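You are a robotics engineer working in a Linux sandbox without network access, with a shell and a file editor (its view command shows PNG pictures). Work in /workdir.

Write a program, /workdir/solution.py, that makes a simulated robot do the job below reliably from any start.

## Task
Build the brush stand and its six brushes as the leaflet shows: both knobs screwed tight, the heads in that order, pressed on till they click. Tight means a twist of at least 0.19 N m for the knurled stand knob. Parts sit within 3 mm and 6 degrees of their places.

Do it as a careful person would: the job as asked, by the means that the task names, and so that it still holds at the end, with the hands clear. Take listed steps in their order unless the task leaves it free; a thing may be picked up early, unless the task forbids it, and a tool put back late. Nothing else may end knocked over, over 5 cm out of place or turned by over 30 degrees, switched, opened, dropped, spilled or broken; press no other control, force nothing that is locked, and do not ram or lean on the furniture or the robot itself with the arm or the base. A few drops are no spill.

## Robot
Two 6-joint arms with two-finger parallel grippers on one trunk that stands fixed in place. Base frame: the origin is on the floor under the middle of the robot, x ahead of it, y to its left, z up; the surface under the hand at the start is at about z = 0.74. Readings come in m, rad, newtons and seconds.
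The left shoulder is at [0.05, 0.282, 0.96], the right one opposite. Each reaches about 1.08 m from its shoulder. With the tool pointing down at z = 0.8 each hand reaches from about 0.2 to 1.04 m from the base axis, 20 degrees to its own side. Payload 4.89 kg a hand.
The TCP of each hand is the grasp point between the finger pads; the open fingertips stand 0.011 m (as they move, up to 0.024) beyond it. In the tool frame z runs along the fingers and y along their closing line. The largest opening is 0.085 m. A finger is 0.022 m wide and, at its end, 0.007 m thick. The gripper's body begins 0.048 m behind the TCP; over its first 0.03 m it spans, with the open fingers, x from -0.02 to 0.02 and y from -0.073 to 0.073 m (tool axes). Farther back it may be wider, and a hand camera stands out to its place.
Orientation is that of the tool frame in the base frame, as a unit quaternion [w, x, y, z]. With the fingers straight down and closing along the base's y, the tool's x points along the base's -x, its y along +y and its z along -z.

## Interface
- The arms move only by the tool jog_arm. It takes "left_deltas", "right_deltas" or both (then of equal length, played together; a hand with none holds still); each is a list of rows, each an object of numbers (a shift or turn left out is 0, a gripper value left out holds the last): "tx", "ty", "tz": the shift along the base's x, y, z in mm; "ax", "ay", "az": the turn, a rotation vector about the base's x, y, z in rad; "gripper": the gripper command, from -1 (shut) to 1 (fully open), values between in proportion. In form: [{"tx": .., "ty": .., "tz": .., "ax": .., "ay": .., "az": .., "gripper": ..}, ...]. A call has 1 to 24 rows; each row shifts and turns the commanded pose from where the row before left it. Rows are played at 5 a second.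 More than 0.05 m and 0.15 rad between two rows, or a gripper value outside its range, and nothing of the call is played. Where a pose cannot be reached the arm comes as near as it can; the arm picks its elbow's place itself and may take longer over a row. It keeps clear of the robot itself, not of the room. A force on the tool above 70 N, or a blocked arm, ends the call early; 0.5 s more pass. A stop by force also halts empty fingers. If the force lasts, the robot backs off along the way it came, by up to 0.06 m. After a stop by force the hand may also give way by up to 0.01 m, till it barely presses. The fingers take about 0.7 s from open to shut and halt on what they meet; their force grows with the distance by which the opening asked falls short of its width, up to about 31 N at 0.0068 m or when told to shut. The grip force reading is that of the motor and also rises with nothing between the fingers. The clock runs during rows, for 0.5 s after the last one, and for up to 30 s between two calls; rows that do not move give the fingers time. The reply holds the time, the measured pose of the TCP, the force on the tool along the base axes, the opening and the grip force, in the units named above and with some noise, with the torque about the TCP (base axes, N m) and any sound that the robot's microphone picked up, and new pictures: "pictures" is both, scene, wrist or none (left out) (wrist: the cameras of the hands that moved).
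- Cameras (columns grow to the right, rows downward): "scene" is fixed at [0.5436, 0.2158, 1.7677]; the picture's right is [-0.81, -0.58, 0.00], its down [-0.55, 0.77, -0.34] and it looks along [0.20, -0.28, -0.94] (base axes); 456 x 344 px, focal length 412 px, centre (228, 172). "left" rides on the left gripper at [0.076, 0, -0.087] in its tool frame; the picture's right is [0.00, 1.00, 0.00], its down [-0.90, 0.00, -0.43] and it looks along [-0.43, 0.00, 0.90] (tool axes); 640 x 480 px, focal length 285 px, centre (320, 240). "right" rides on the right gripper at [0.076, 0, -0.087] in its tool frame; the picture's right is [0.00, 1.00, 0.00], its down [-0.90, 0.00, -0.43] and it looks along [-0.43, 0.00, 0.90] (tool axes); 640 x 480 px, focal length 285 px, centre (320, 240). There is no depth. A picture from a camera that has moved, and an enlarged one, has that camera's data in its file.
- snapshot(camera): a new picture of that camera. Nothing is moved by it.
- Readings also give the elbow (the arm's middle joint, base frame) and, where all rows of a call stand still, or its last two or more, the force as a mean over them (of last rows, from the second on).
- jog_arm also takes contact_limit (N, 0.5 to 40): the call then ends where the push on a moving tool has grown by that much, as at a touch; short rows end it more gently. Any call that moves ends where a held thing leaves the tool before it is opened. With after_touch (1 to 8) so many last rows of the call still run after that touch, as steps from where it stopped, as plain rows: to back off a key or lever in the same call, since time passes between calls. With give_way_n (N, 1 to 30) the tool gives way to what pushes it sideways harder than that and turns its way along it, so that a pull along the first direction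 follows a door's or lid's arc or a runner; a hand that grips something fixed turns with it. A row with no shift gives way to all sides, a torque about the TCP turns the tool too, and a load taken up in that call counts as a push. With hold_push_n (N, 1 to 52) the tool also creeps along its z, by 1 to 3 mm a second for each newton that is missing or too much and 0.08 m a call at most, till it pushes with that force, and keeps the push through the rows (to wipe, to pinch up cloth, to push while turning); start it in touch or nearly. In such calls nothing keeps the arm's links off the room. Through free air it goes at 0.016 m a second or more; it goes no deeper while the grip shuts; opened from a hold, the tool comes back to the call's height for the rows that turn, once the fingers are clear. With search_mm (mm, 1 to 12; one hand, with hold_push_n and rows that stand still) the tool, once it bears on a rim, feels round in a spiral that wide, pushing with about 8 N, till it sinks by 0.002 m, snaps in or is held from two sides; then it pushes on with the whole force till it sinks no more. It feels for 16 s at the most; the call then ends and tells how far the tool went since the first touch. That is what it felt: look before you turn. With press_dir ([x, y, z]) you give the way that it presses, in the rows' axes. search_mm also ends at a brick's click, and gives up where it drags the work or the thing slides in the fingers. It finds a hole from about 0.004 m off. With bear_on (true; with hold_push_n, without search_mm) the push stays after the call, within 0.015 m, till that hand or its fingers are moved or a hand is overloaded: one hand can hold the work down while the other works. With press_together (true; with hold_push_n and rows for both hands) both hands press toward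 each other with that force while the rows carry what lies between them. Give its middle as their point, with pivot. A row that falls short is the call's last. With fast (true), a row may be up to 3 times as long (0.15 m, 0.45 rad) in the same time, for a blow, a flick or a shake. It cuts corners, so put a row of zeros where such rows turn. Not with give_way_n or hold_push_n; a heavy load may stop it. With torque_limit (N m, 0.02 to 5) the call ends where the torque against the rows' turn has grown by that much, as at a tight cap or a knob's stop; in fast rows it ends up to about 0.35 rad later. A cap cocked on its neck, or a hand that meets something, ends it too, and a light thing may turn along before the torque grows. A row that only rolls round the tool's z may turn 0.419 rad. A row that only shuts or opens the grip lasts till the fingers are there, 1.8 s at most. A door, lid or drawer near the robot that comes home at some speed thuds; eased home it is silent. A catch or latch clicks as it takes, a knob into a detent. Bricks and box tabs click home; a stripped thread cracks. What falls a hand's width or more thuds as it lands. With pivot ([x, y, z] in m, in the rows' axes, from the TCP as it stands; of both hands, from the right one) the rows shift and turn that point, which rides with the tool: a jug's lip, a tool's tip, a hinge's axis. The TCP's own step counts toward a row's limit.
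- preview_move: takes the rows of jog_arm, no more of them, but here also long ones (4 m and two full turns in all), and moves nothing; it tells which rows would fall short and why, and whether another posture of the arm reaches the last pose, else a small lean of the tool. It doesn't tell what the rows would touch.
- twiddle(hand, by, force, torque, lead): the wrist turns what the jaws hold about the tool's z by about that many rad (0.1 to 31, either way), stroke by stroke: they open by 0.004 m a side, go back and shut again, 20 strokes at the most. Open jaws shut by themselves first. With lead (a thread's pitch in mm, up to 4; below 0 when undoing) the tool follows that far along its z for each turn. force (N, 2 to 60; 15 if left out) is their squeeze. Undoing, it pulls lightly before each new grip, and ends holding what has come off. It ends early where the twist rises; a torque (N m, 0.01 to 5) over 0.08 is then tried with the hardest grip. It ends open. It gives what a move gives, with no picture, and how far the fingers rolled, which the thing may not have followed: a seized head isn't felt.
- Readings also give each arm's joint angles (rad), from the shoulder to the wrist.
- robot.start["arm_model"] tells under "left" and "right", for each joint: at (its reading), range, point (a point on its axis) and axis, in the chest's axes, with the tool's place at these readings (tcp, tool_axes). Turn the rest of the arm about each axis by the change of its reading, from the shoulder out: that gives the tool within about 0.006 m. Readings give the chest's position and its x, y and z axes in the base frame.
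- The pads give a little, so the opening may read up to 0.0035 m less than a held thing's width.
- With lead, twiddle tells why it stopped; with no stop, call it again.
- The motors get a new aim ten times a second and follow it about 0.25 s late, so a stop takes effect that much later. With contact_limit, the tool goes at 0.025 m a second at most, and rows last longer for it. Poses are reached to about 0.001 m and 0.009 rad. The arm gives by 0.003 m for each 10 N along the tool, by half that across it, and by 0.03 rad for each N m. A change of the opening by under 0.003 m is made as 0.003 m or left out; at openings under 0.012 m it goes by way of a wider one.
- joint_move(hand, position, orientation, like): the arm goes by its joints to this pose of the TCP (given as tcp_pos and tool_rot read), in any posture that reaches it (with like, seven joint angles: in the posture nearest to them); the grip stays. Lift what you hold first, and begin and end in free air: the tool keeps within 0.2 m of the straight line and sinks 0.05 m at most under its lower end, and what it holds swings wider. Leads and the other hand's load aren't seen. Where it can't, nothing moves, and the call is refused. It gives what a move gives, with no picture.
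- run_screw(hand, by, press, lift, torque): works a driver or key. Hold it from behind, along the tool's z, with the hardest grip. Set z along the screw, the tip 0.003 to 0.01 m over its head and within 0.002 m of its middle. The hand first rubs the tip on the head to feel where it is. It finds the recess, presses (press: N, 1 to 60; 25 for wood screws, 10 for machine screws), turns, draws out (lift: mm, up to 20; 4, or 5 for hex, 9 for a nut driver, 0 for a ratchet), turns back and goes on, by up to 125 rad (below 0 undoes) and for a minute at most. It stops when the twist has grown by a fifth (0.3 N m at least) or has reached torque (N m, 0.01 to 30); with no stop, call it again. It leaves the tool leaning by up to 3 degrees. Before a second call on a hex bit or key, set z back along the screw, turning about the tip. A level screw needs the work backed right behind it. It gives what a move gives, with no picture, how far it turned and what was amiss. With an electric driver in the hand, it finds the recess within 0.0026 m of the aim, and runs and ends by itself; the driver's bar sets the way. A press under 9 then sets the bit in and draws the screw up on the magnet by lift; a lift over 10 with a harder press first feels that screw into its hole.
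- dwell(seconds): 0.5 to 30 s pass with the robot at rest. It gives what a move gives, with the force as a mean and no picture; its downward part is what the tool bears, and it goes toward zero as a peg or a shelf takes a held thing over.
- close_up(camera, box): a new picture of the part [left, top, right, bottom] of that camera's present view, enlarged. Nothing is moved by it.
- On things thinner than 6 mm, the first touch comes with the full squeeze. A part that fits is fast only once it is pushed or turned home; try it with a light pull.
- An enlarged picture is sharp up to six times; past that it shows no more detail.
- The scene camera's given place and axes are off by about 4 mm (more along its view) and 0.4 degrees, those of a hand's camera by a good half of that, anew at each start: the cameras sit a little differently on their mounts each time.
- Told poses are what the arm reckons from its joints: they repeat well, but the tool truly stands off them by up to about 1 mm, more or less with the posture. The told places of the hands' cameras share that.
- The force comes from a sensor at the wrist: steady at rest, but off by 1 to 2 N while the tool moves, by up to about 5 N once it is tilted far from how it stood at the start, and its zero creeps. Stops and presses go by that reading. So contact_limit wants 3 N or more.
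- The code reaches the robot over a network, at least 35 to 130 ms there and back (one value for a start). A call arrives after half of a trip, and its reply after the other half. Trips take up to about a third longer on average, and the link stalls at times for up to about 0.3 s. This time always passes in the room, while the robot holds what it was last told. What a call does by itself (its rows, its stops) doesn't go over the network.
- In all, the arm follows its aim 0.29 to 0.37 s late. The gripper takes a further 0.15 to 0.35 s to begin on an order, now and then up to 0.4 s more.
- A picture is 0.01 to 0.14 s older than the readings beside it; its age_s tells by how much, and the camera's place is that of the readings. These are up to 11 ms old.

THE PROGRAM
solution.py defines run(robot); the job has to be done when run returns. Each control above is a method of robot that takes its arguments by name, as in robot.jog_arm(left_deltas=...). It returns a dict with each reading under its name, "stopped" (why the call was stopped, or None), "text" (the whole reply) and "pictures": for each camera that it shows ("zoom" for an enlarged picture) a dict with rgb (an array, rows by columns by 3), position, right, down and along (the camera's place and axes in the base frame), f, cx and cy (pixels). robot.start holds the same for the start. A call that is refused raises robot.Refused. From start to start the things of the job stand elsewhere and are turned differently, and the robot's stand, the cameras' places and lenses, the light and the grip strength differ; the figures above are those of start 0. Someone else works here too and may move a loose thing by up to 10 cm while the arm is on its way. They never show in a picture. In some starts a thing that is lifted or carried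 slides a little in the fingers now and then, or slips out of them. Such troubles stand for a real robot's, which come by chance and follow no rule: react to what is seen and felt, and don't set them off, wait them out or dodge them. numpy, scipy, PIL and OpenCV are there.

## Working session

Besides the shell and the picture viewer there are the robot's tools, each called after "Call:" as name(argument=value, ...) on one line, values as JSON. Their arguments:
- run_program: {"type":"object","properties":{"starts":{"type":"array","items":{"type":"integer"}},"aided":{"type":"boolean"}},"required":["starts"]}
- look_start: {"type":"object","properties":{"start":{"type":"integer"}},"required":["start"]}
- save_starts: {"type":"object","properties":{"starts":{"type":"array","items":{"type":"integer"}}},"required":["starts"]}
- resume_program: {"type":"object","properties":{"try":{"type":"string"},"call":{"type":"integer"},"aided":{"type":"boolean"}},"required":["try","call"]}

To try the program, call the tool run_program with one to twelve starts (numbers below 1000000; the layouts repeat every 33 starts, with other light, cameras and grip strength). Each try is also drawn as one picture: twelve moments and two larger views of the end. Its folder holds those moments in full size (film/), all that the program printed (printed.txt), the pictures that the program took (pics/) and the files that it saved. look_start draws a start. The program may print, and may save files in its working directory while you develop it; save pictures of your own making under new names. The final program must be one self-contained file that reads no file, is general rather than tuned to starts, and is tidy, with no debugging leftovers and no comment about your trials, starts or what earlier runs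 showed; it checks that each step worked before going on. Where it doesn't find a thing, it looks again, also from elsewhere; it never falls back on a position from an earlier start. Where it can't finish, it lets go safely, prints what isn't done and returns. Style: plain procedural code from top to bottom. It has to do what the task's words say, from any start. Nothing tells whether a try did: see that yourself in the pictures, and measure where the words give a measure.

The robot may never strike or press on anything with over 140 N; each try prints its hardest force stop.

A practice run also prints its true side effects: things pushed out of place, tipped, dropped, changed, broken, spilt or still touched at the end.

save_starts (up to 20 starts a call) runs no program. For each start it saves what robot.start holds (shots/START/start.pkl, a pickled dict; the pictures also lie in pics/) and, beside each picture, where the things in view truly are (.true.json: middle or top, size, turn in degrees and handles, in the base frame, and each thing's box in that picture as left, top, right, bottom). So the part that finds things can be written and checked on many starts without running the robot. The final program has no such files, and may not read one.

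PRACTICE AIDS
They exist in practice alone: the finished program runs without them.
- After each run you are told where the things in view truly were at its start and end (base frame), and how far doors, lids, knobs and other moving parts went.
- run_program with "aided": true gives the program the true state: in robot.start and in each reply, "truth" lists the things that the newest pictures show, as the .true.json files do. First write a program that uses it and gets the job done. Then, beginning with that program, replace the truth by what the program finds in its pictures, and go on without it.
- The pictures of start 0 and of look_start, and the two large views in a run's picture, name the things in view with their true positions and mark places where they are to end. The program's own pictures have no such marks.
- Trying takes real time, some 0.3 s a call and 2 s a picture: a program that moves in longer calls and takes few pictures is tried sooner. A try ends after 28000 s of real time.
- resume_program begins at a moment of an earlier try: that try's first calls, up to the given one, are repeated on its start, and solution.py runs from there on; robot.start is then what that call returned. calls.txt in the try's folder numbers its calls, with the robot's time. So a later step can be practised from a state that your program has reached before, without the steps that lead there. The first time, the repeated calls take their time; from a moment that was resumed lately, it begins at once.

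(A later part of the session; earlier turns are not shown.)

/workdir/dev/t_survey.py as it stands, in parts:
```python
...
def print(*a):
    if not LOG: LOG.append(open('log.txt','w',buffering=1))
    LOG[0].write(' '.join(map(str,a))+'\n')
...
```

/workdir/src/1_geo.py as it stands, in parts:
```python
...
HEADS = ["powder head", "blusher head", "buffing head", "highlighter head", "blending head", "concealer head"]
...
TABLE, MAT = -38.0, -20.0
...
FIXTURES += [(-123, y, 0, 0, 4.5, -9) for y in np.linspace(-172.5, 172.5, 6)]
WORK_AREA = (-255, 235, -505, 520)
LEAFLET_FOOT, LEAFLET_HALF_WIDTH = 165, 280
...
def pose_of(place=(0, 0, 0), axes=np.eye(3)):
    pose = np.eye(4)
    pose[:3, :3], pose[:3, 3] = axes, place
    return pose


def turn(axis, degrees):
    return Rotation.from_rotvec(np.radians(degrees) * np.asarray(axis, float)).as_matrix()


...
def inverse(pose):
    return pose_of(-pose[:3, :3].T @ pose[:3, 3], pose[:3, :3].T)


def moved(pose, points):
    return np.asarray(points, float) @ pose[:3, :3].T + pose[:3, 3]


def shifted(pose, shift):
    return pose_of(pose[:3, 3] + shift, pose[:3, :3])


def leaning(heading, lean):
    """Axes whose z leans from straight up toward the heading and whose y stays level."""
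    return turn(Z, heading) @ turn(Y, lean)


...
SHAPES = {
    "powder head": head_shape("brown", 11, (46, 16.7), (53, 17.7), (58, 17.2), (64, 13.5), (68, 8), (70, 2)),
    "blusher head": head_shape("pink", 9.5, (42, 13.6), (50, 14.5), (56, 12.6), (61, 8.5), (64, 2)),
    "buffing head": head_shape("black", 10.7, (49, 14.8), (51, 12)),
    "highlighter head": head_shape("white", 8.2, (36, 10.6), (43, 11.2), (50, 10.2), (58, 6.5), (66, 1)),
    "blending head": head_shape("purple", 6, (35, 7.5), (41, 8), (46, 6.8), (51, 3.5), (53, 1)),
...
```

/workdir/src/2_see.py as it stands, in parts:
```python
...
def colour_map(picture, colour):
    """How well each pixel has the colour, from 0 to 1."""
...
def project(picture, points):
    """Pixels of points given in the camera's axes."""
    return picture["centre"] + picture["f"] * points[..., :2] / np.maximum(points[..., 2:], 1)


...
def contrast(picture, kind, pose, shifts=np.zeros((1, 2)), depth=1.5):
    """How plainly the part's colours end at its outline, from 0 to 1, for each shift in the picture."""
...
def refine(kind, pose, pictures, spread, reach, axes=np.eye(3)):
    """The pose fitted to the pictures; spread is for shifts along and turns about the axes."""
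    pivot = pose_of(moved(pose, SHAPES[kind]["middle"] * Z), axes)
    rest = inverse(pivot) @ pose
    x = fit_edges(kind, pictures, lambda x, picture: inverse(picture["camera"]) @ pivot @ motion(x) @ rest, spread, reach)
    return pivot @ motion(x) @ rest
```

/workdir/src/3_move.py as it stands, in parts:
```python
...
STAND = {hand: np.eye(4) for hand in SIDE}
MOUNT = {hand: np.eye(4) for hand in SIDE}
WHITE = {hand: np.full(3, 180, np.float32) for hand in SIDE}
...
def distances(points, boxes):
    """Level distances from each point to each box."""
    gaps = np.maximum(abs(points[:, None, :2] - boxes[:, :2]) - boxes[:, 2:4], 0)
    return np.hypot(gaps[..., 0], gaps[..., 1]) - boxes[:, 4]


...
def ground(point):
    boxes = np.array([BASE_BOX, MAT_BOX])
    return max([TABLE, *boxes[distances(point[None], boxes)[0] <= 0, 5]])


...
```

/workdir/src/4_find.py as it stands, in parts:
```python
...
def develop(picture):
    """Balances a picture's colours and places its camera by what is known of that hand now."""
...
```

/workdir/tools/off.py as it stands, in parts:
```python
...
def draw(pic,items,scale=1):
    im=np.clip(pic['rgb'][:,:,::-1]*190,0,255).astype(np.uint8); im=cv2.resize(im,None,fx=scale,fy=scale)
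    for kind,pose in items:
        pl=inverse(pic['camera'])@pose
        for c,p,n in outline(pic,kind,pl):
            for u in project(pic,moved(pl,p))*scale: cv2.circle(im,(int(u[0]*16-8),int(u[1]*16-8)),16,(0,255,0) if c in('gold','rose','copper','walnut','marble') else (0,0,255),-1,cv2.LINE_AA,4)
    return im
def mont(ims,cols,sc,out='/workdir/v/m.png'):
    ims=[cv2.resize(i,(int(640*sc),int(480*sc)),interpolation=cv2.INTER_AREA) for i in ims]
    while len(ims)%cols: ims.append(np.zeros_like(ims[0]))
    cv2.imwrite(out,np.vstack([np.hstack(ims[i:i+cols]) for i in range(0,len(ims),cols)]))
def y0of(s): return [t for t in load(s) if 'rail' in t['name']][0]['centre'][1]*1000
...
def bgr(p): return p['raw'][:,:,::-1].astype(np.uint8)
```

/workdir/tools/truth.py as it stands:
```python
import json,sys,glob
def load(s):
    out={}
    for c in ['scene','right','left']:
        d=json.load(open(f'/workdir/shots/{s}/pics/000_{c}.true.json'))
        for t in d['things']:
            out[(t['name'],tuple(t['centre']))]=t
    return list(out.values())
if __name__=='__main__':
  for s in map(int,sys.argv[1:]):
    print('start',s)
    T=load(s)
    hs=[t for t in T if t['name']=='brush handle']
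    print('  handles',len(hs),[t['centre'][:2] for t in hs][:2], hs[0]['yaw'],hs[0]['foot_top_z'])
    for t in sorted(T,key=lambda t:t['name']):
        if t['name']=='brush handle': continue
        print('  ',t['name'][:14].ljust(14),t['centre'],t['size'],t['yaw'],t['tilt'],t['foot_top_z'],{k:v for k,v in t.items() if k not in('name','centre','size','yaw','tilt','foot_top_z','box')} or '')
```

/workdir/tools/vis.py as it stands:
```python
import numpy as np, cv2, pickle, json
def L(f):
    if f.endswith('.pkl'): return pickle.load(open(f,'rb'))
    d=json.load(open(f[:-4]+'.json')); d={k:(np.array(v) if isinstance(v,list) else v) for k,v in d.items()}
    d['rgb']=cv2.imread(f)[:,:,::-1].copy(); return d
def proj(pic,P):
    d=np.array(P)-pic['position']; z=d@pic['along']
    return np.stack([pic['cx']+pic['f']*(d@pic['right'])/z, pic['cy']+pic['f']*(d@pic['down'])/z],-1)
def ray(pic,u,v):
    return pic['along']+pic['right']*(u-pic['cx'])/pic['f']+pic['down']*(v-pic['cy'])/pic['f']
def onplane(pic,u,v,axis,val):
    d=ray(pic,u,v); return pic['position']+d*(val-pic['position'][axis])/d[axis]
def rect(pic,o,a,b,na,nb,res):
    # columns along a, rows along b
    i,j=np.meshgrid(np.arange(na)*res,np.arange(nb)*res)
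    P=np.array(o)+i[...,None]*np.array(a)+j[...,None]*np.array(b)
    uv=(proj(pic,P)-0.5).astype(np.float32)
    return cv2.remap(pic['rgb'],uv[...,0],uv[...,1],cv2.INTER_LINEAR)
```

Call:
run_program(starts=[5,15,21,26,29,32,24,14])

```text
start 5: the program ran to its end; ended at 108 s after 93 calls; force stops 0; side effects: none; picture: runs/024_start5/film.png
truly, at the start (base frame, m): brush rail middle [0.921, 0.1, 0.772], turned -90.0 degrees; square stand post middle [0.886, -0.152, 0.794], turned -90.0 degrees; square stand post middle [0.886, -0.208, 0.794], turned -90.0 degrees; brush handle middle [0.766, 0.41, 0.81], turned -90.0 degrees; brush handle middle [0.766, 0.35, 0.81], turned -90.0 degrees; brush handle middle [0.826, 0.41, 0.81], turned -90.0 degrees; brush handle middle [0.826, 0.35, 0.81], turned -90.0 degrees; brush handle middle [0.886, 0.41, 0.81], turned -90.0 degrees; brush handle middle [0.886, 0.35, 0.81], turned -90.0 degrees; knurled stand knob middle [0.699, -0.251, 0.767], turned 142.0 degrees; knurled stand knob middle [0.994, -0.195, 0.749], turned -121.0 degrees; powder brush head middle [0.594, 0.161, 0.76], turned 149.0 degrees; blusher brush head middle [0.706, 0.135, 0.77], turned -176.0 degrees; buffing brush head middle [0.699, 0.086, 0.769], turned 60.0 degrees; highlighter brush head middle [0.644, -0.161, 0.769], turned 163.0 degrees; blending brush head middle [0.732, -0.069, 0.766], turned -14.0 degrees
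truly, at the end (base frame, m): brush rail middle [0.921, 0.1, 0.772], turned -90.0 degrees; square stand post middle [0.886, -0.152, 0.794], turned -90.0 degrees; square stand post middle [0.886, -0.208, 0.794], turned -90.0 degrees; brush handle middle [0.766, 0.41, 0.81], turned -90.0 degrees; brush handle middle [0.766, 0.35, 0.81], turned -90.0 degrees; brush handle middle [0.826, 0.41, 0.81], turned -90.0 degrees; brush handle middle [0.826, 0.35, 0.81], turned -90.0 degrees; brush handle middle [0.886, 0.41, 0.81], turned -90.0 degrees; brush handle middle [0.886, 0.35, 0.81], turned -90.0 degrees; knurled stand knob middle [0.699, -0.251, 0.767], turned 142.0 degrees; knurled stand knob middle [0.994, -0.195, 0.749], turned -121.0 degrees; powder brush head middle [0.594, 0.161, 0.76], turned 149.0 degrees; blusher brush head middle [0.706, 0.135, 0.77], turned -176.0 degrees; buffing brush head middle [0.699, 0.086, 0.769], turned 60.0 degrees; highlighter brush head middle [0.644, -0.161, 0.769], turned 163.0 degrees; blending brush head middle [0.732, -0.069, 0.766], turned -14.0 degrees

start 15: the program ran to its end; ended at 110 s after 86 calls; force stops 0; side effects: none; picture: runs/024_start15/film.png
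truly, at the start (base frame, m): brush rail middle [0.921, -0.1, 0.772], turned -90.0 degrees; square stand post middle [0.886, -0.352, 0.794], turned -90.0 degrees; square stand post middle [0.886, -0.408, 0.794], turned -90.0 degrees; brush handle middle [0.766, 0.21, 0.81], turned -90.0 degrees; brush handle middle [0.766, 0.15, 0.81], turned -90.0 degrees; brush handle middle [0.826, 0.21, 0.81], turned -90.0 degrees; brush handle middle [0.826, 0.15, 0.81], turned -90.0 degrees; brush handle middle [0.886, 0.21, 0.81], turned -90.0 degrees; brush handle middle [0.886, 0.15, 0.81], turned -90.0 degrees; knurled stand knob middle [0.728, -0.082, 0.767], turned -33.0 degrees; knurled stand knob middle [0.753, -0.419, 0.767], turned -134.0 degrees; powder brush head middle [0.744, -0.199, 0.773], turned 51.0 degrees; blusher brush head middle [0.983, 0.181, 0.752], turned -1.0 degrees; buffing brush head middle [0.676, -0.365, 0.769], turned -47.0 degrees; highlighter brush head middle [0.647, 0.093, 0.769], turned 96.0 degrees; blending brush head middle [0.59, -0.17, 0.748], turned -165.0 degrees
truly, at the end (base frame, m): brush rail middle [0.921, -0.1, 0.772], turned -90.0 degrees; square stand post middle [0.886, -0.352, 0.794], turned -90.0 degrees; square stand post middle [0.886, -0.408, 0.794], turned -90.0 degrees; brush handle middle [0.766, 0.21, 0.81], turned -90.0 degrees; brush handle middle [0.766, 0.15, 0.81], turned -90.0 degrees; brush handle middle [0.826, 0.21, 0.81], turned -90.0 degrees; brush handle middle [0.826, 0.15, 0.81], turned -90.0 degrees; brush handle middle [0.886, 0.21, 0.81], turned -90.0 degrees; brush handle middle [0.886, 0.15, 0.81], turned -90.0 degrees; knurled stand knob middle [0.728, -0.082, 0.767], turned -33.0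 degrees; knurled stand knob middle [0.753, -0.419, 0.767], turned -134.0 degrees; powder brush head middle [0.744, -0.199, 0.773], turned 51.0 degrees; blusher brush head middle [0.983, 0.181, 0.752], turned -1.0 degrees; buffing brush head middle [0.676, -0.365, 0.769], turned -47.0 degrees; highlighter brush head middle [0.647, 0.093, 0.769], turned 96.0 degrees; blending brush head middle [0.59, -0.17, 0.748], turned -165.0 degrees

start 21: the program ran to its end; ended at 103 s after 96 calls; force stops 0; side effects: none; picture: runs/024_start21/film.png
truly, at the start (base frame, m): brush rail middle [0.921, 0.0, 0.772], turned -90.0 degrees; square stand post middle [0.886, -0.252, 0.794], turned -90.0 degrees; square stand post middle [0.886, -0.308, 0.794], turned -90.0 degrees; brush handle middle [0.766, 0.31, 0.81], turned -90.0 degrees; brush handle middle [0.766, 0.25, 0.81], turned -90.0 degrees; brush handle middle [0.826, 0.31, 0.81], turned -90.0 degrees; brush handle middle [0.826, 0.25, 0.81], turned -90.0 degrees; brush handle middle [0.886, 0.31, 0.81], turned -90.0 degrees; brush handle middle [0.886, 0.25, 0.81], turned -90.0 degrees; knurled stand knob middle [0.952, -0.361, 0.767], turned 82.0 degrees; knurled stand knob middle [0.727, -0.069, 0.767], turned 117.0 degrees; powder brush head middle [0.649, -0.028, 0.773], turned 157.0 degrees; blusher brush head middle [0.743, 0.04, 0.77], turned -1.0 degrees; buffing brush head middle [0.68, 0.045, 0.769], turned 95.0 degrees; highlighter brush head middle [0.621, 0.032, 0.768], turned -24.0 degrees; blending brush head middle [0.893, -0.342, 0.766], turned -73.0 degrees
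truly, at the end (base frame, m): brush rail middle [0.921, 0.0, 0.772], turned -90.0 degrees; square stand post middle [0.886, -0.252, 0.794], turned -90.0 degrees; square stand post middle [0.886, -0.308, 0.794], turned -90.0 degrees; brush handle middle [0.766, 0.31, 0.81], turned -90.0 degrees; brush handle middle [0.766, 0.25, 0.81], turned -90.0 degrees; brush handle middle [0.826, 0.31, 0.81], turned -90.0 degrees; brush handle middle [0.826, 0.25, 0.81], turned -90.0 degrees; brush handle middle [0.886, 0.31, 0.81], turned -90.0 degrees; brush handle middle [0.886, 0.25, 0.81], turned -90.0 degrees; knurled stand knob middle [0.952, -0.361, 0.767], turned 82.0 degrees; knurled stand knob middle [0.727, -0.069, 0.767], turned 117.0 degrees; powder brush head middle [0.649, -0.028, 0.773], turned 157.0 degrees; blusher brush head middle [0.743, 0.04, 0.77], turned -1.0 degrees; buffing brush head middle [0.68, 0.045, 0.769], turned 95.0 degrees; highlighter brush head middle [0.621, 0.032, 0.768], turned -24.0 degrees; blending brush head middle [0.893, -0.342, 0.766], turned -73.0 degrees

start 26: the program ran to its end; ended at 109 s after 89 calls; force stops 0; side effects: none; picture: runs/024_start26/film.png
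truly, at the start (base frame, m): brush rail middle [0.921, 0.0, 0.772], turned -90.0 degrees; square stand post middle [0.886, -0.252, 0.794], turned -90.0 degrees; square stand post middle [0.886, -0.308, 0.794], turned -90.0 degrees; brush handle middle [0.766, 0.31, 0.81], turned -90.0 degrees; brush handle middle [0.766, 0.25, 0.81], turned -90.0 degrees; brush handle middle [0.826, 0.31, 0.81], turned -90.0 degrees; brush handle middle [0.826, 0.25, 0.81], turned -90.0 degrees; brush handle middle [0.886, 0.31, 0.81], turned -90.0 degrees; brush handle middle [0.886, 0.25, 0.81], turned -90.0 degrees; knurled stand knob middle [0.69, -0.27, 0.767], turned 119.0 degrees; knurled stand knob middle [0.936, -0.244, 0.767], turned 119.0 degrees; powder brush head middle [0.672, 0.282, 0.773], turned 114.0 degrees; blusher brush head middle [1.011, 0.391, 0.752], turned -154.0 degrees; buffing brush head middle [0.933, -0.359, 0.768], turned -35.0 degrees; highlighter brush head middle [0.822, -0.217, 0.769], turned -104.0 degrees; blending brush head middle [0.651, -0.021, 0.766], turned 48.0 degrees
truly, at the end (base frame, m): brush rail middle [0.921, 0.0, 0.772], turned -90.0 degrees; square stand post middle [0.886, -0.252, 0.794], turned -90.0 degrees; square stand post middle [0.886, -0.308, 0.794], turned -90.0 degrees; brush handle middle [0.766, 0.31, 0.81], turned -90.0 degrees; brush handle middle [0.766, 0.25, 0.81], turned -90.0 degrees; brush handle middle [0.826, 0.31, 0.81], turned -90.0 degrees; brush handle middle [0.826, 0.25, 0.81], turned -90.0 degrees; brush handle middle [0.886, 0.31, 0.81], turned -90.0 degrees; brush handle middle [0.886, 0.25, 0.81], turned -90.0 degrees; knurled stand knob middle [0.69, -0.27, 0.767], turned 119.0 degrees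; knurled stand knob middle [0.936, -0.244, 0.767], turned 119.0 degrees; powder brush head middle [0.672, 0.282, 0.773], turned 114.0 degrees; blusher brush head middle [1.011, 0.391, 0.752], turned -154.0 degrees; buffing brush head middle [0.933, -0.359, 0.768], turned -35.0 degrees; highlighter brush head middle [0.822, -0.217, 0.769], turned -104.0 degrees; blending brush head middle [0.651, -0.021, 0.766], turned 48.0 degrees

start 29: the program ran to its end; ended at 101 s after 84 calls; force stops 0; side effects: none; picture: runs/024_start29/film.png
truly, at the start (base frame, m): brush rail middle [0.921, -0.1, 0.772], turned -90.0 degrees; square stand post middle [0.886, -0.352, 0.794], turned -90.0 degrees; square stand post middle [0.886, -0.408, 0.794], turned -90.0 degrees; brush handle middle [0.766, 0.21, 0.81], turned -90.0 degrees; brush handle middle [0.766, 0.15, 0.81], turned -90.0 degrees; brush handle middle [0.826, 0.21, 0.81], turned -90.0 degrees; brush handle middle [0.826, 0.15, 0.81], turned -90.0 degrees; brush handle middle [0.886, 0.21, 0.81], turned -90.0 degrees; brush handle middle [0.886, 0.15, 0.81], turned -90.0 degrees; knurled stand knob middle [0.631, -0.297, 0.767], turned -71.0 degrees; knurled stand knob middle [0.926, -0.489, 0.753], turned -2.0 degrees; powder brush head middle [0.638, 0.014, 0.773], turned 108.0 degrees; blusher brush head middle [0.64, -0.164, 0.77], turned -27.0 degrees; buffing brush head middle [0.798, -0.365, 0.769], turned -24.0 degrees; highlighter brush head middle [0.706, 0.037, 0.769], turned -64.0 degrees; blending brush head middle [0.651, -0.241, 0.766], turned 69.0 degrees
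truly, at the end (base frame, m): brush rail middle [0.921, -0.1, 0.772], turned -90.0 degrees; square stand post middle [0.886, -0.352, 0.794], turned -90.0 degrees; square stand post middle [0.886, -0.408, 0.794], turned -90.0 degrees; brush handle middle [0.766, 0.21, 0.81], turned -90.0 degrees; brush handle middle [0.766, 0.15, 0.81], turned -90.0 degrees; brush handle middle [0.826, 0.21, 0.81], turned -90.0 degrees; brush handle middle [0.826, 0.15, 0.81], turned -90.0 degrees; brush handle middle [0.886, 0.21, 0.81], turned -90.0 degrees; brush handle middle [0.886, 0.15, 0.81], turned -90.0 degrees; knurled stand knob middle [0.631, -0.297, 0.767], turned -71.0 degrees; knurled stand knob middle [0.926, -0.489, 0.753], turned -2.0 degrees; powder brush head middle [0.638, 0.014, 0.773], turned 108.0 degrees; blusher brush head middle [0.64, -0.164, 0.77], turned -27.0 degrees; buffing brush head middle [0.798, -0.365, 0.769], turned -24.0 degrees; highlighter brush head middle [0.706, 0.037, 0.769], turned -64.0 degrees; blending brush head middle [0.651, -0.241, 0.766], turned 69.0 degrees

start 32: the program ran to its end; ended at 109 s after 91 calls; force stops 0; side effects: none; picture: runs/024_start32/film.png
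truly, at the start (base frame, m): brush rail middle [0.921, 0.0, 0.772], turned -90.0 degrees; square stand post middle [0.886, -0.252, 0.794], turned -90.0 degrees; square stand post middle [0.886, -0.308, 0.794], turned -90.0 degrees; brush handle middle [0.766, 0.31, 0.81], turned -90.0 degrees; brush handle middle [0.766, 0.25, 0.81], turned -90.0 degrees; brush handle middle [0.826, 0.31, 0.81], turned -90.0 degrees; brush handle middle [0.826, 0.25, 0.81], turned -90.0 degrees; brush handle middle [0.886, 0.31, 0.81], turned -90.0 degrees; brush handle middle [0.886, 0.25, 0.81], turned -90.0 degrees; knurled stand knob middle [0.868, -0.39, 0.753], turned -9.0 degrees; knurled stand knob middle [0.842, -0.28, 0.767], turned 167.0 degrees; powder brush head middle [0.623, 0.053, 0.771], turned 167.0 degrees; blusher brush head middle [0.849, 0.425, 0.752], turned -107.0 degrees; buffing brush head middle [0.763, -0.42, 0.751], turned 60.0 degrees; highlighter brush head middle [0.734, -0.051, 0.769], turned 100.0 degrees; blending brush head middle [0.712, 0.198, 0.766], turned 41.0 degrees
truly, at the end (base frame, m): brush rail middle [0.921, 0.0, 0.772], turned -90.0 degrees; square stand post middle [0.886, -0.252, 0.794], turned -90.0 degrees; square stand post middle [0.886, -0.308, 0.794], turned -90.0 degrees; brush handle middle [0.766, 0.31, 0.81], turned -90.0 degrees; brush handle middle [0.766, 0.25, 0.81], turned -90.0 degrees; brush handle middle [0.826, 0.31, 0.81], turned -90.0 degrees; brush handle middle [0.826, 0.25, 0.81], turned -90.0 degrees; brush handle middle [0.886, 0.31, 0.81], turned -90.0 degrees; brush handle middle [0.886, 0.25, 0.81], turned -90.0 degrees; knurled stand knob middle [0.868, -0.39, 0.753], turned -9.0 degrees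; knurled stand knob middle [0.842, -0.28, 0.767], turned 167.0 degrees; powder brush head middle [0.623, 0.053, 0.771], turned 167.0 degrees; blusher brush head middle [0.849, 0.425, 0.752], turned -107.0 degrees; buffing brush head middle [0.763, -0.42, 0.751], turned 60.0 degrees; highlighter brush head middle [0.734, -0.051, 0.769], turned 100.0 degrees; blending brush head middle [0.712, 0.198, 0.766], turned 41.0 degrees

start 24: the program ran to its end; ended at 109 s after 92 calls; force stops 0; side effects: none; picture: runs/024_start24/film.png
truly, at the start (base frame, m): brush rail middle [0.921, 0.05, 0.772], turned -90.0 degrees; square stand post middle [0.886, -0.202, 0.794], turned -90.0 degrees; square stand post middle [0.886, -0.258, 0.794], turned -90.0 degrees; brush handle middle [0.766, 0.36, 0.81], turned -90.0 degrees; brush handle middle [0.766, 0.3, 0.81], turned -90.0 degrees; brush handle middle [0.826, 0.36, 0.81], turned -90.0 degrees; brush handle middle [0.826, 0.3, 0.81], turned -90.0 degrees; brush handle middle [0.886, 0.36, 0.81], turned -90.0 degrees; brush handle middle [0.886, 0.3, 0.81], turned -90.0 degrees; knurled stand knob middle [0.769, -0.156, 0.767], turned 175.0 degrees; knurled stand knob middle [0.869, -0.3, 0.767], turned -180.0 degrees; powder brush head middle [0.687, 0.2, 0.773], turned -41.0 degrees; blusher brush head middle [0.644, 0.076, 0.77], turned -112.0 degrees; buffing brush head middle [0.746, -0.278, 0.77], turned 163.0 degrees; highlighter brush head middle [0.795, -0.203, 0.769], turned 109.0 degrees; blending brush head middle [0.623, -0.01, 0.765], turned 139.0 degrees
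truly, at the end (base frame, m): brush rail middle [0.921, 0.05, 0.772], turned -90.0 degrees; square stand post middle [0.886, -0.202, 0.794], turned -90.0 degrees; square stand post middle [0.886, -0.258, 0.794], turned -90.0 degrees; brush handle middle [0.766, 0.36, 0.81], turned -90.0 degrees; brush handle middle [0.766, 0.3, 0.81], turned -90.0 degrees; brush handle middle [0.826, 0.36, 0.81], turned -90.0 degrees; brush handle middle [0.826, 0.3, 0.81], turned -90.0 degrees; brush handle middle [0.886, 0.36, 0.81], turned -90.0 degrees; brush handle middle [0.886, 0.3, 0.81], turned -90.0 degrees; knurled stand knob middle [0.769, -0.156, 0.767], turned 175.0 degrees; knurled stand knob middle [0.869, -0.3, 0.767], turned -180.0 degrees; powder brush head middle [0.687, 0.2, 0.773], turned -41.0 degrees; blusher brush head middle [0.644, 0.076, 0.77], turned -112.0 degrees; buffing brush head middle [0.746, -0.278, 0.77], turned 163.0 degrees; highlighter brush head middle [0.795, -0.203, 0.769], turned 109.0 degrees; blending brush head middle [0.623, -0.01, 0.765], turned 139.0 degrees

start 14: the program ran to its end; ended at 109 s after 91 calls; force stops 0; side effects: none; picture: runs/024_start14/film.png
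truly, at the start (base frame, m): brush rail middle [0.921, 0.0, 0.772], turned -90.0 degrees; square stand post middle [0.886, -0.252, 0.794], turned -90.0 degrees; square stand post middle [0.886, -0.308, 0.794], turned -90.0 degrees; brush handle middle [0.766, 0.31, 0.81], turned -90.0 degrees; brush handle middle [0.766, 0.25, 0.81], turned -90.0 degrees; brush handle middle [0.826, 0.31, 0.81], turned -90.0 degrees; brush handle middle [0.826, 0.25, 0.81], turned -90.0 degrees; brush handle middle [0.886, 0.31, 0.81], turned -90.0 degrees; brush handle middle [0.886, 0.25, 0.81], turned -90.0 degrees; knurled stand knob middle [0.816, -0.217, 0.767], turned 103.0 degrees; knurled stand knob middle [0.842, -0.339, 0.767], turned 174.0 degrees; powder brush head middle [0.822, 0.215, 0.772], turned 99.0 degrees; blusher brush head middle [0.625, 0.247, 0.769], turned -96.0 degrees; buffing brush head middle [0.624, 0.132, 0.768], turned 81.0 degrees; highlighter brush head middle [0.704, -0.194, 0.769], turned -65.0 degrees; blending brush head middle [0.734, 0.169, 0.766], turned 103.0 degrees
truly, at the end (base frame, m): brush rail middle [0.921, 0.0, 0.772], turned -90.0 degrees; square stand post middle [0.886, -0.252, 0.794], turned -90.0 degrees; square stand post middle [0.886, -0.308, 0.794], turned -90.0 degrees; brush handle middle [0.766, 0.31, 0.81], turned -90.0 degrees; brush handle middle [0.766, 0.25, 0.81], turned -90.0 degrees; brush handle middle [0.826, 0.31, 0.81], turned -90.0 degrees; brush handle middle [0.826, 0.25, 0.81], turned -90.0 degrees; brush handle middle [0.886, 0.31, 0.81], turned -90.0 degrees; brush handle middle [0.886, 0.25, 0.81], turned -90.0 degrees; knurled stand knob middle [0.816, -0.217, 0.767], turned 103.0 degrees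; knurled stand knob middle [0.842, -0.339, 0.767], turned 174.0 degrees; powder brush head middle [0.822, 0.215, 0.772], turned 99.0 degrees; blusher brush head middle [0.625, 0.247, 0.769], turned -96.0 degrees; buffing brush head middle [0.624, 0.132, 0.768], turned 81.0 degrees; highlighter brush head middle [0.704, -0.194, 0.769], turned -65.0 degrees; blending brush head middle [0.734, 0.169, 0.766], turned 103.0 degrees
```

```bash
cd /workdir; for r in runs/024_*; do echo $r; grep -E "True|False" $r/log.txt | cut -c1-130; done; cat >> tools/off.py <<'E'
def loadrun(run):
    P,S,M,W=pickle.load(open(f'/workdir/runs/{run}/pics.pk','rb'))
    STAND.update(S); MOUNT.update(M); WHITE.update(W)
    return P
def dev(p):
    q=dict(p); q['raw']=p['raw'].astype(np.float32); return develop(q)
E
python - <<'E'
exec(open('/workdir/tools/off.py').read())
P=loadrun('024_start21')
mont([bgr(p) for p in P if p['tag']=='zoom'][:40],8,0.35)
E
```

```text
runs/024_start14
left True [816.66   0.1  779.04] 0.28921190130035385 [-1.86 -0.74  3.75] [158.5  160.73 149.5 ] 35.4
right True [815.66   0.52 778.22] 2.0164746598860805 [-1.66 -0.28 -0.57] [152.56 145.83 130.33] 89.7
runs/024_start15
left True [815.85 -99.47 777.96] -0.5499764376397379 [ 0.02  1.31 -2.61] [199.55 197.98 189.41] 35.1
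right True [ 816.53 -100.34  778.22] -0.7470404396797975 [ 1.36 -0.45  5.13] [143.96 137.74 126.62] 89.5
runs/024_start21
left True [816.15   0.3  778.16] 1.7265093852379638 [-0.79 -0.73  3.72] [176.72 171.12 156.91] 32.9
right True [815.16  -0.49 777.04] 0.15256024595024387 [ 1.11 -0.35  0.77] [170.66 155.91 137.82] 84.5
runs/024_start24
left True [815.65  50.41 778.2 ] -1.842102044667559 [-0.5   0.06  3.35] [196.12 204.48 203.04] 35.1
right True [816.31  50.74 778.  ] -1.8280009349467632 [-0.96  1.91 -1.07] [169.44 171.14 164.83] 88.9
runs/024_start26
left True [816.01   0.02 778.31] 0.0420578868339219 [-0.44 -0.65  0.92] [189.46 198.7  201.56] 34.8
right True [815.81  -0.1  778.2 ] -1.5409098838671202 [-0.35  1.13 -1.92] [166.   170.36 172.86] 88.4
runs/024_start29
left True [ 815.93 -100.23  778.58] 1.6805445997649064 [-1.14 -1.02  6.23] [163.86 160.71 150.7 ] 32.7
right True [ 815.51 -100.12  776.98] -0.3449543813921623 [-0.81 -1.67 -8.29] [139.43 136.95 129.31] 83.5
runs/024_start32
left True [815.97   0.58 778.57] 0.7810703176959317 [ 0.78  1.68 -1.68] [206.36 202.88 186.69] 35.0
right True [816.12  -0.15 777.59] -1.9750631083706995 [-0.11  1.04 -1.77] [171.26 174.2  159.5 ] 89.7
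runs/024_start5
left True [816.24  99.34 778.8 ] -0.25987594366757744 [ 0.95 -0.93 -2.75] [207.61 194.6  171.97] 34.7
right True [815.71  99.42 777.18] -0.4605011105151726 [ 2.2   1.23 -4.65] [181.12 179.3  163.13] 87.9
```

View /workdir/v/m.png

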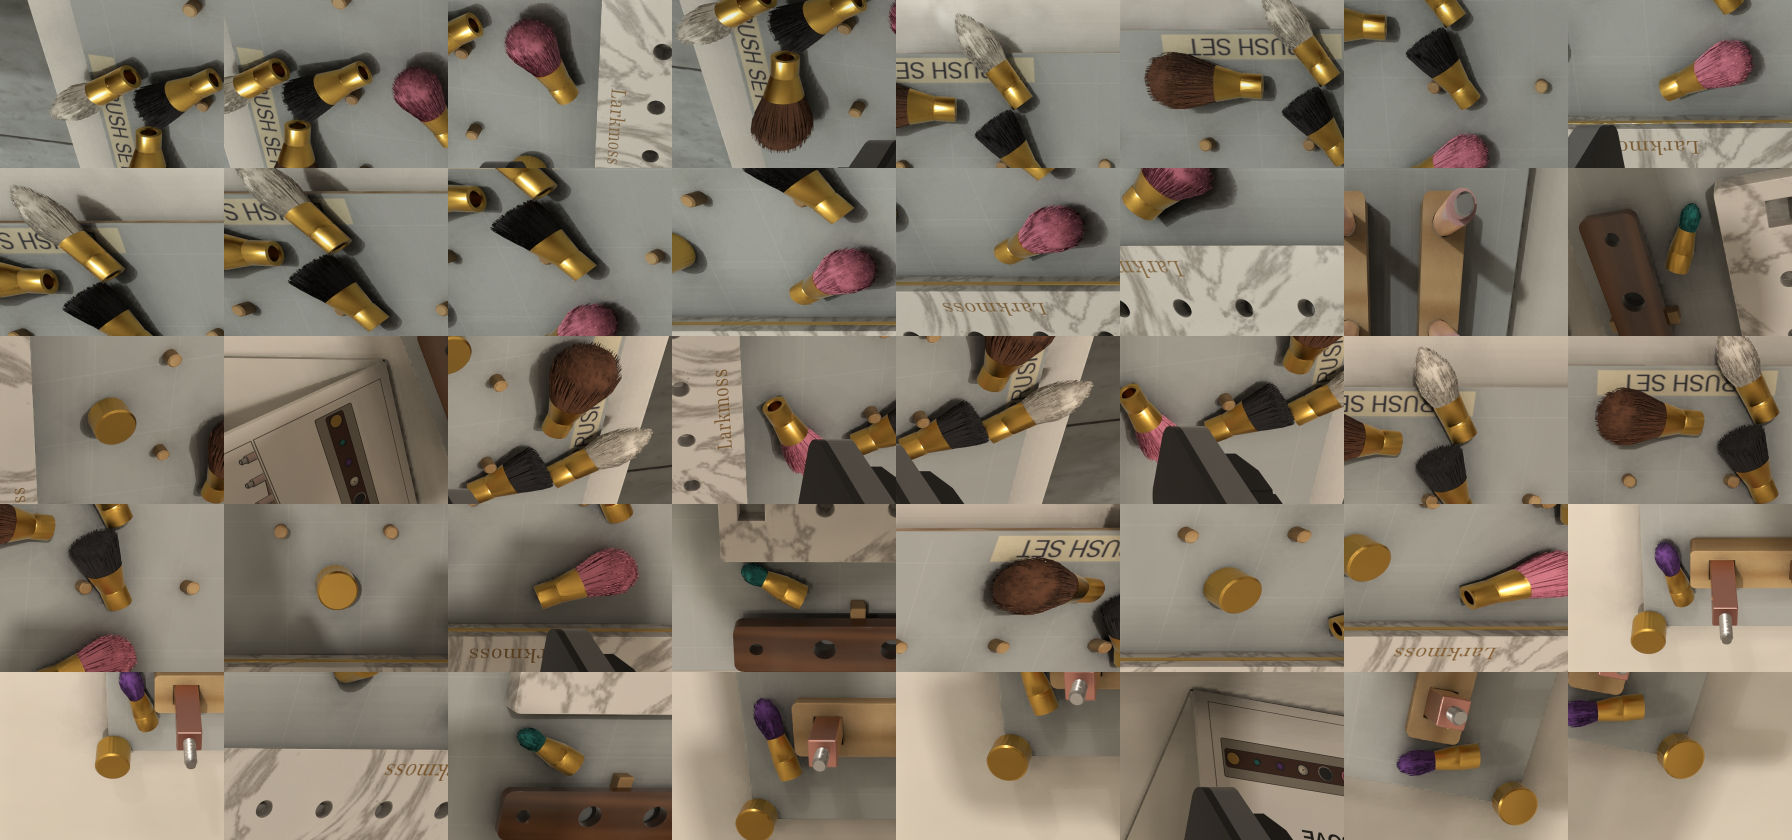

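```bash
cd /workdir && python - <<'E'
p='src/2_see.py'; s=open(p).read()
s+='''

def middle(part):
    return moved(part["pose"], SHAPES[part["kind"]]["middle"] * Z)


def scale_at(picture, spot):
    """Pixels to the mm at a spot."""
    return picture["f"] / np.linalg.norm(spot - picture["camera"][:3, 3])


def patches(picture, colour, height):
    """Places of the picture's patches of a colour, were they that high above the ground."""
    mask = cv2.GaussianBlur(colour_map(picture, colour), (0, 0), scale_at(picture, picture["camera"][:3, 3] * (1, 1, 0))) > 0.5
    thickness = cv2.distanceTransform(mask.astype(np.uint8), cv2.DIST_L2, 5)
    eye, places = picture["camera"][:3, 3], []
    while thickness.max() > 1.5 and len(places) < 60:
        _, radius, _, pixel = cv2.minMaxLoc(thickness)
        ray = picture["camera"][:3, :3] @ [*(pixel - picture["centre"]) / picture["f"], 1]
        place = eye + ray * (MAT + height - eye[2]) / min(ray[2], -0.01)
        place = eye + ray * (ground(place) + height - eye[2]) / min(ray[2], -0.01)
        scale = scale_at(picture, place)
        cv2.circle(thickness, pixel, int(max(radius + 6 * scale, 15 * scale, 4)), 0, -1)
        if radius > 2.6 * scale and distances(place[None], np.array([WORK_AREA]))[0, 0] <= 0:
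            places.append(place)
    return places


def attitudes(kind):
    """The ways a part may rest: the height of its middle, and its axes for each heading."""
    if kind in HEADS:
        return [(9, [leaning(heading, 83) for heading in range(0, 360, 12)])]
    if kind == "knob":
        return [(9, [np.eye(3)]), (13, [leaning(heading, 90) for heading in range(0, 180, 15)])]
    if kind == "rail":
        return [(12, [turn(Z, heading) for heading in range(0, 180, 3)])]
    upright = [turn(Z, heading) for heading in ((0, 20, -20, 45) if kind == "post" else (0,))]
    return [(SHAPES[kind]["middle"], upright), (7, [leaning(heading, 90) for heading in range(0, 360, 10)])]


def best_match(picture, kind, poses, span):
    """Of the poses, each shifted across the view by up to span mm, the one that shows most plainly."""
    steps = np.arange(-span, span + 0.1, 1.5)
    shifts = np.array(list(itertools.product(steps, steps)))
    best = 0, None
    for pose in poses:
        spot = middle({"kind": kind, "pose": pose})
        ray, axes = spot - picture["camera"][:3, 3], picture["camera"][:3, :3]
        scores = contrast(picture, kind, pose, shifts * picture["f"] / max(ray @ axes[:, 2], 20), 2)
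        if scores.max() > best[0]:
            best = scores.max(), shifted(pose, axes[:, :2] @ shifts[scores.argmax()])
    return best


def recognise(picture, kind, place, axes):
    """The part of that kind which best explains the patch at a place, with how plainly it shows."""
    score, pose = best_match(picture, kind, [pose_of(place - SHAPES[kind]["middle"] * a[:, 2], a) for a in axes], 7.5)
    if score > 0.25:
        ray = middle({"kind": kind, "pose": pose}) - picture["camera"][:3, 3]
        pose = shifted(pose, ray * (place[2] - picture["camera"][2, 3] - ray[2]) / ray[2])
        pose = refine(kind, pose, [picture], [5, 5, 0.4, 0.03, 0.03, 0.15], 4)
        score = contrast(picture, kind, pose)[0]
    return {"kind": kind, "pose": pose, "score": score}
'''
open(p,'w').write(s)
p='src/1_geo.py'; s=open(p).read()
s=s.replace("WORK_AREA = (-255, 235, -505, 520)","WORK_AREA = (-10, 0, 260, 540, 0, TABLE)")
open(p,'w').write(s)
E
cat > /tmp/d.py <<'E'
exec(open('/workdir/tools/off.py').read())
import time
run=sys.argv[1]; P=loadrun(run); s=int(run.split('start')[1]); y0=y0of(s)
T=[(t['name'].split()[0] if 'head' in t['name'] else 'knob',np.array(t['centre'])*1000-(816,y0,778)) for t in load(s) if 'head' in t['name'] or 'knob' in t['name']]
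ims=[]; t0=time.time()
for p in P:
    if p['tag']!='zoom': continue
    p=dev(p); res=[]
    for kind in HEADS+['knob']:
        for h,axes in attitudes(kind):
            pl=patches(p,'gold',h)
            if not pl: continue
            pl=min(pl,key=lambda q:np.linalg.norm(project(p,moved(inverse(p['camera']),q))-(320,240)))
            if kind!='knob' and colour_map(p,SHAPES[kind]['pieces'][2][0]).sum()<60*scale_at(p,pl)**2: continue
            res.append(recognise(p,kind,pl,axes))
    res=sorted([r for r in res if r['pose'] is not None],key=lambda r:-r['score'])
    im=draw(p,[(r['kind'],r['pose']) for r in res[:1]])
    for i,r in enumerate(res[:3]): cv2.putText(im,f"{r['kind'][:5]} {r['score']:.2f}",(5,45+45*i),0,1.6,(255,255,0),4)
    ims.append(im)
print(len(ims),time.time()-t0)
mont(ims[:48],8,0.37)
E
python /tmp/d.py 024_start21
```

```text
40 13.627540111541748
```

View /workdir/v/m.png

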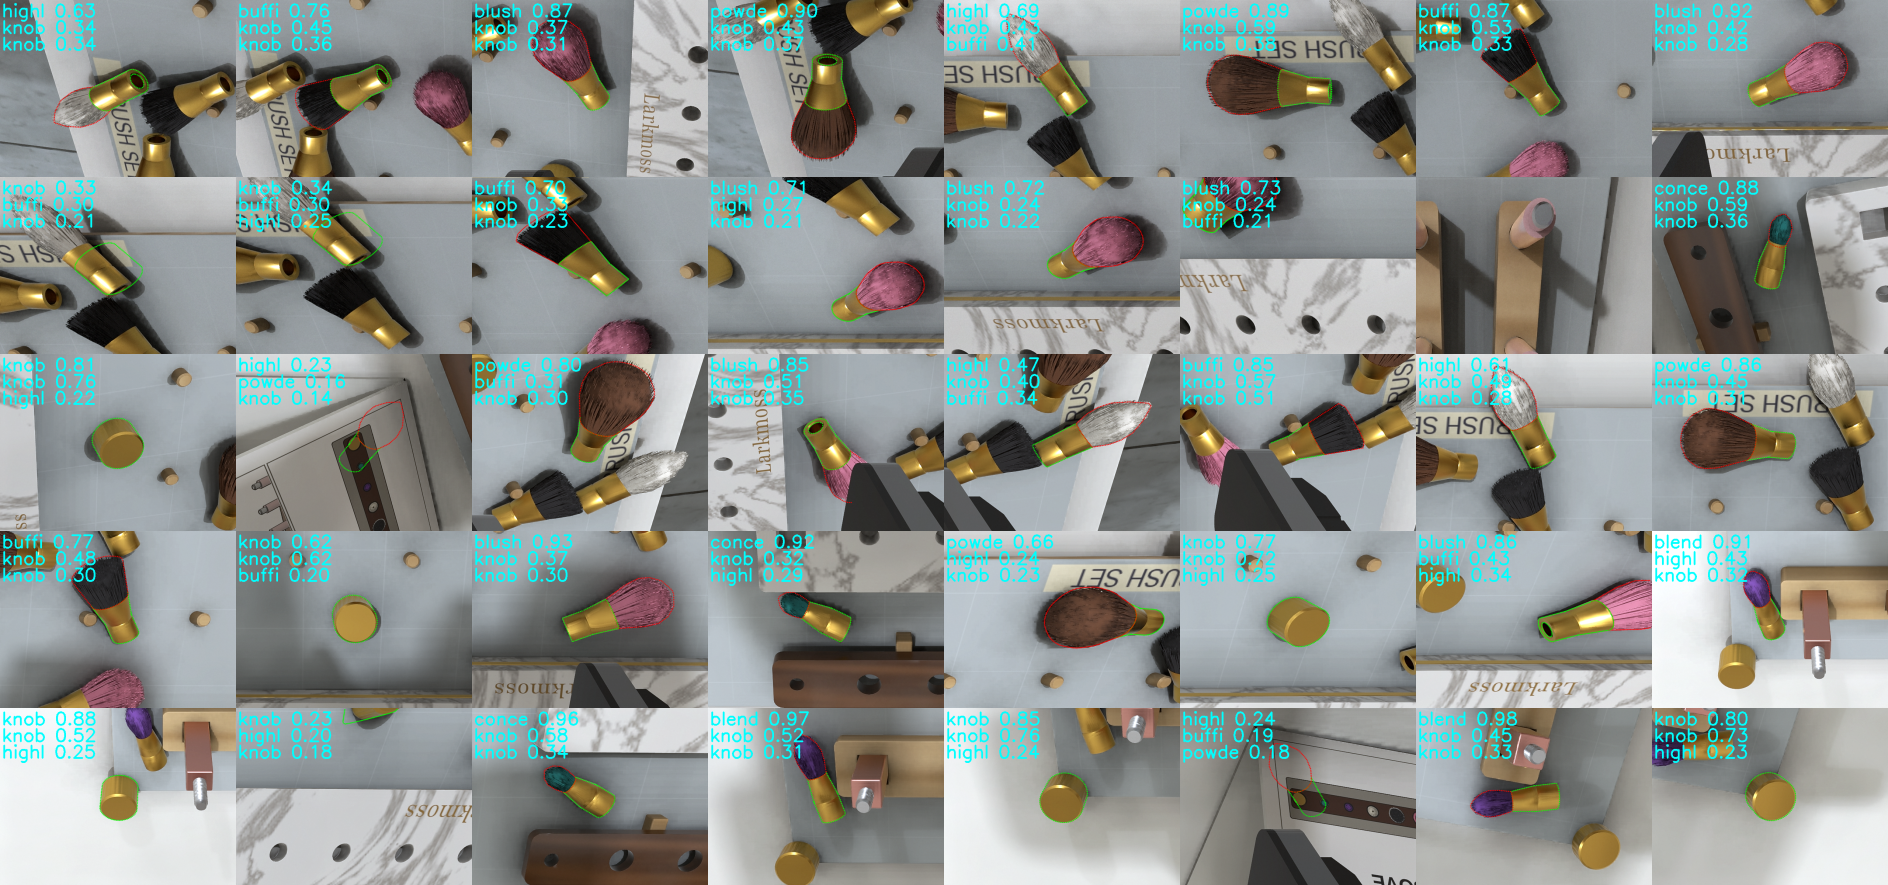

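```bash
cd /workdir && cat > /tmp/e.py <<'E'
exec(open('/workdir/tools/off.py').read())
import time
out={}
for run in sorted(glob.glob('/workdir/runs/024_*')):
    run=run.split('/')[-1]
    P=loadrun(run); dets=[]
    for i,p in enumerate(P):
        if p['tag']!='zoom': continue
        p=dev(p); res=[]
        for kind in HEADS+['knob']:
            for h,axes in attitudes(kind):
                pl=patches(p,'gold',h)
                if not pl: continue
                pl=min(pl,key=lambda q:np.linalg.norm(project(p,moved(inverse(p['camera']),q))-(320,240)))
                if kind!='knob' and colour_map(p,SHAPES[kind]['pieces'][2][0]).sum()<60*scale_at(p,pl)**2: continue
                res.append(recognise(p,kind,pl,axes))
        res=sorted([r for r in res if r['pose'] is not None],key=lambda r:-r['score'])
        if res: dets.append((i,p['hand'],res))
    out[run]=dets
pickle.dump(out,open('/tmp/dets.pk','wb'))
E
time python /tmp/e.py
cat > /tmp/f.py <<'E'
exec(open('/workdir/tools/off.py').read())
D=pickle.load(open('/tmp/dets.pk','rb'))
for run,dets in D.items():
    s=int(run.split('start')[1]); y0=y0of(s)
    T=[(t['name'].split()[0] if 'head' in t['name'] else 'knob',np.array(t['centre'])*1000-(816,y0,778)) for t in load(s) if 'head' in t['name'] or 'knob' in t['name']]
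    good={}; bad=[]
    for i,h,res in dets:
        r=res[0]; k=r['kind'].split()[0]; m=middle(r)
        ok=[j for j,(n,c) in enumerate(T) if n==k and np.linalg.norm((c-m)[:2])<(8 if k=='knob' else 30)]
        if ok: good.setdefault(k+(str(ok[0]%10) if k=='knob' else ''),[]).append(r['score'])
        elif k=='concealer' and r['score']>.5: good.setdefault(k,[]).append(r['score'])
        else: bad.append((round(float(r['score']),2),k))
    print(s,' '.join(f"{k[:3]}{k[-1] if 'kn' in k else ''}:{max(v):.2f}x{len(v)}" for k,v in sorted(good.items())),'BAD',sorted(bad)[::-1][:3])
E
python /tmp/f.py
```

```text
14 ble:0.93x3 blu:0.78x3 buf:0.82x3 con:0.96x5 hig:0.70x3 kno0:1.00x5 kno1:0.86x4 pow:0.90x6 BAD [(0.69, 'blusher'), (0.28, 'knob'), (0.13, 'buffing')]
15 ble:0.97x5 blu:0.92x3 buf:0.91x3 con:0.84x3 hig:0.76x3 kno0:0.82x7 kno1:1.00x3 pow:0.98x3 BAD []
21 ble:0.98x3 blu:0.93x8 buf:0.87x5 con:0.96x3 hig:0.69x4 kno0:0.88x3 kno1:0.81x3 pow:0.90x5 BAD [(0.34, 'knob'), (0.33, 'knob'), (0.24, 'highlighter')]
24 ble:0.96x6 blu:0.90x5 buf:0.80x4 con:0.92x3 hig:0.74x5 kno0:0.85x4 kno1:0.81x4 pow:0.88x3 BAD [(0.24, 'highlighter'), (0.2, 'highlighter')]
26 ble:0.96x5 blu:0.92x3 buf:0.77x3 con:0.91x3 hig:0.71x5 kno0:0.72x3 kno1:0.77x4 pow:0.94x3 BAD [(0.41, 'knob'), (0.38, 'knob'), (0.21, 'highlighter')]
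29 ble:0.99x4 blu:0.94x5 buf:0.93x5 con:0.91x3 hig:0.77x3 kno0:0.81x2 kno1:0.57x2 pow:0.86x3 BAD [(0.8, 'knob')]
32 ble:0.95x3 blu:0.95x4 buf:0.87x4 con:0.75x5 hig:0.84x6 kno0:0.76x4 kno1:1.00x4 pow:0.92x3 BAD [(0.87, 'knob'), (0.51, 'buffing')]
5 ble:0.97x3 blu:0.91x6 buf:0.95x5 con:0.93x3 hig:0.62x2 kno0:0.79x3 kno1:0.85x5 pow:0.68x3 BAD [(0.88, 'knob'), (0.77, 'knob'), (0.61, 'knob')]
real	1m20.128s
user	1m18.384s
sys	0m1.658s
```

```bash
cd /workdir && cat > /tmp/g.py <<'E'
exec(open('/workdir/tools/off.py').read())
D=pickle.load(open('/tmp/dets.pk','rb')); ims=[]
for run,dets in D.items():
    s=int(run.split('start')[1]); y0=y0of(s)
    if s not in (14,29,32,5): continue
    P=loadrun(run)
    T=[(t['name'].split()[0] if 'head' in t['name'] else 'knob',np.array(t['centre'])*1000-(816,y0,778)) for t in load(s) if 'head' in t['name'] or 'knob' in t['name']]
    for i,h,res in dets:
        r=res[0]; k=r['kind'].split()[0]; m=middle(r)
        ok=[j for j,(n,c) in enumerate(T) if n==k and np.linalg.norm((c-m)[:2])<(8 if k=='knob' else 30)]
        if (not ok and k!='concealer' and r['score']>.5) or (k=='knob' and s in(29,32,5) and r['score']>.5):
            p=dev(P[i]); im=draw(p,[(r['kind'],r['pose'])]); 
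            u=project(p,moved(inverse(p['camera']),m)).astype(int); u=np.clip(u,(160,120),(480,360)); im=cv2.resize(im[u[1]-120:u[1]+120,u[0]-160:u[0]+160],(640,480))
            cv2.putText(im,f"{s} {k[:5]} {r['score']:.2f} {'ok' if ok else 'BAD'} {r['pose'][2,2]:.1f}",(5,45),0,1.5,(255,255,0),4); ims.append(im)
print(len(ims)); mont(ims,7,0.42)
E
python /tmp/g.py
```

```text
25
```

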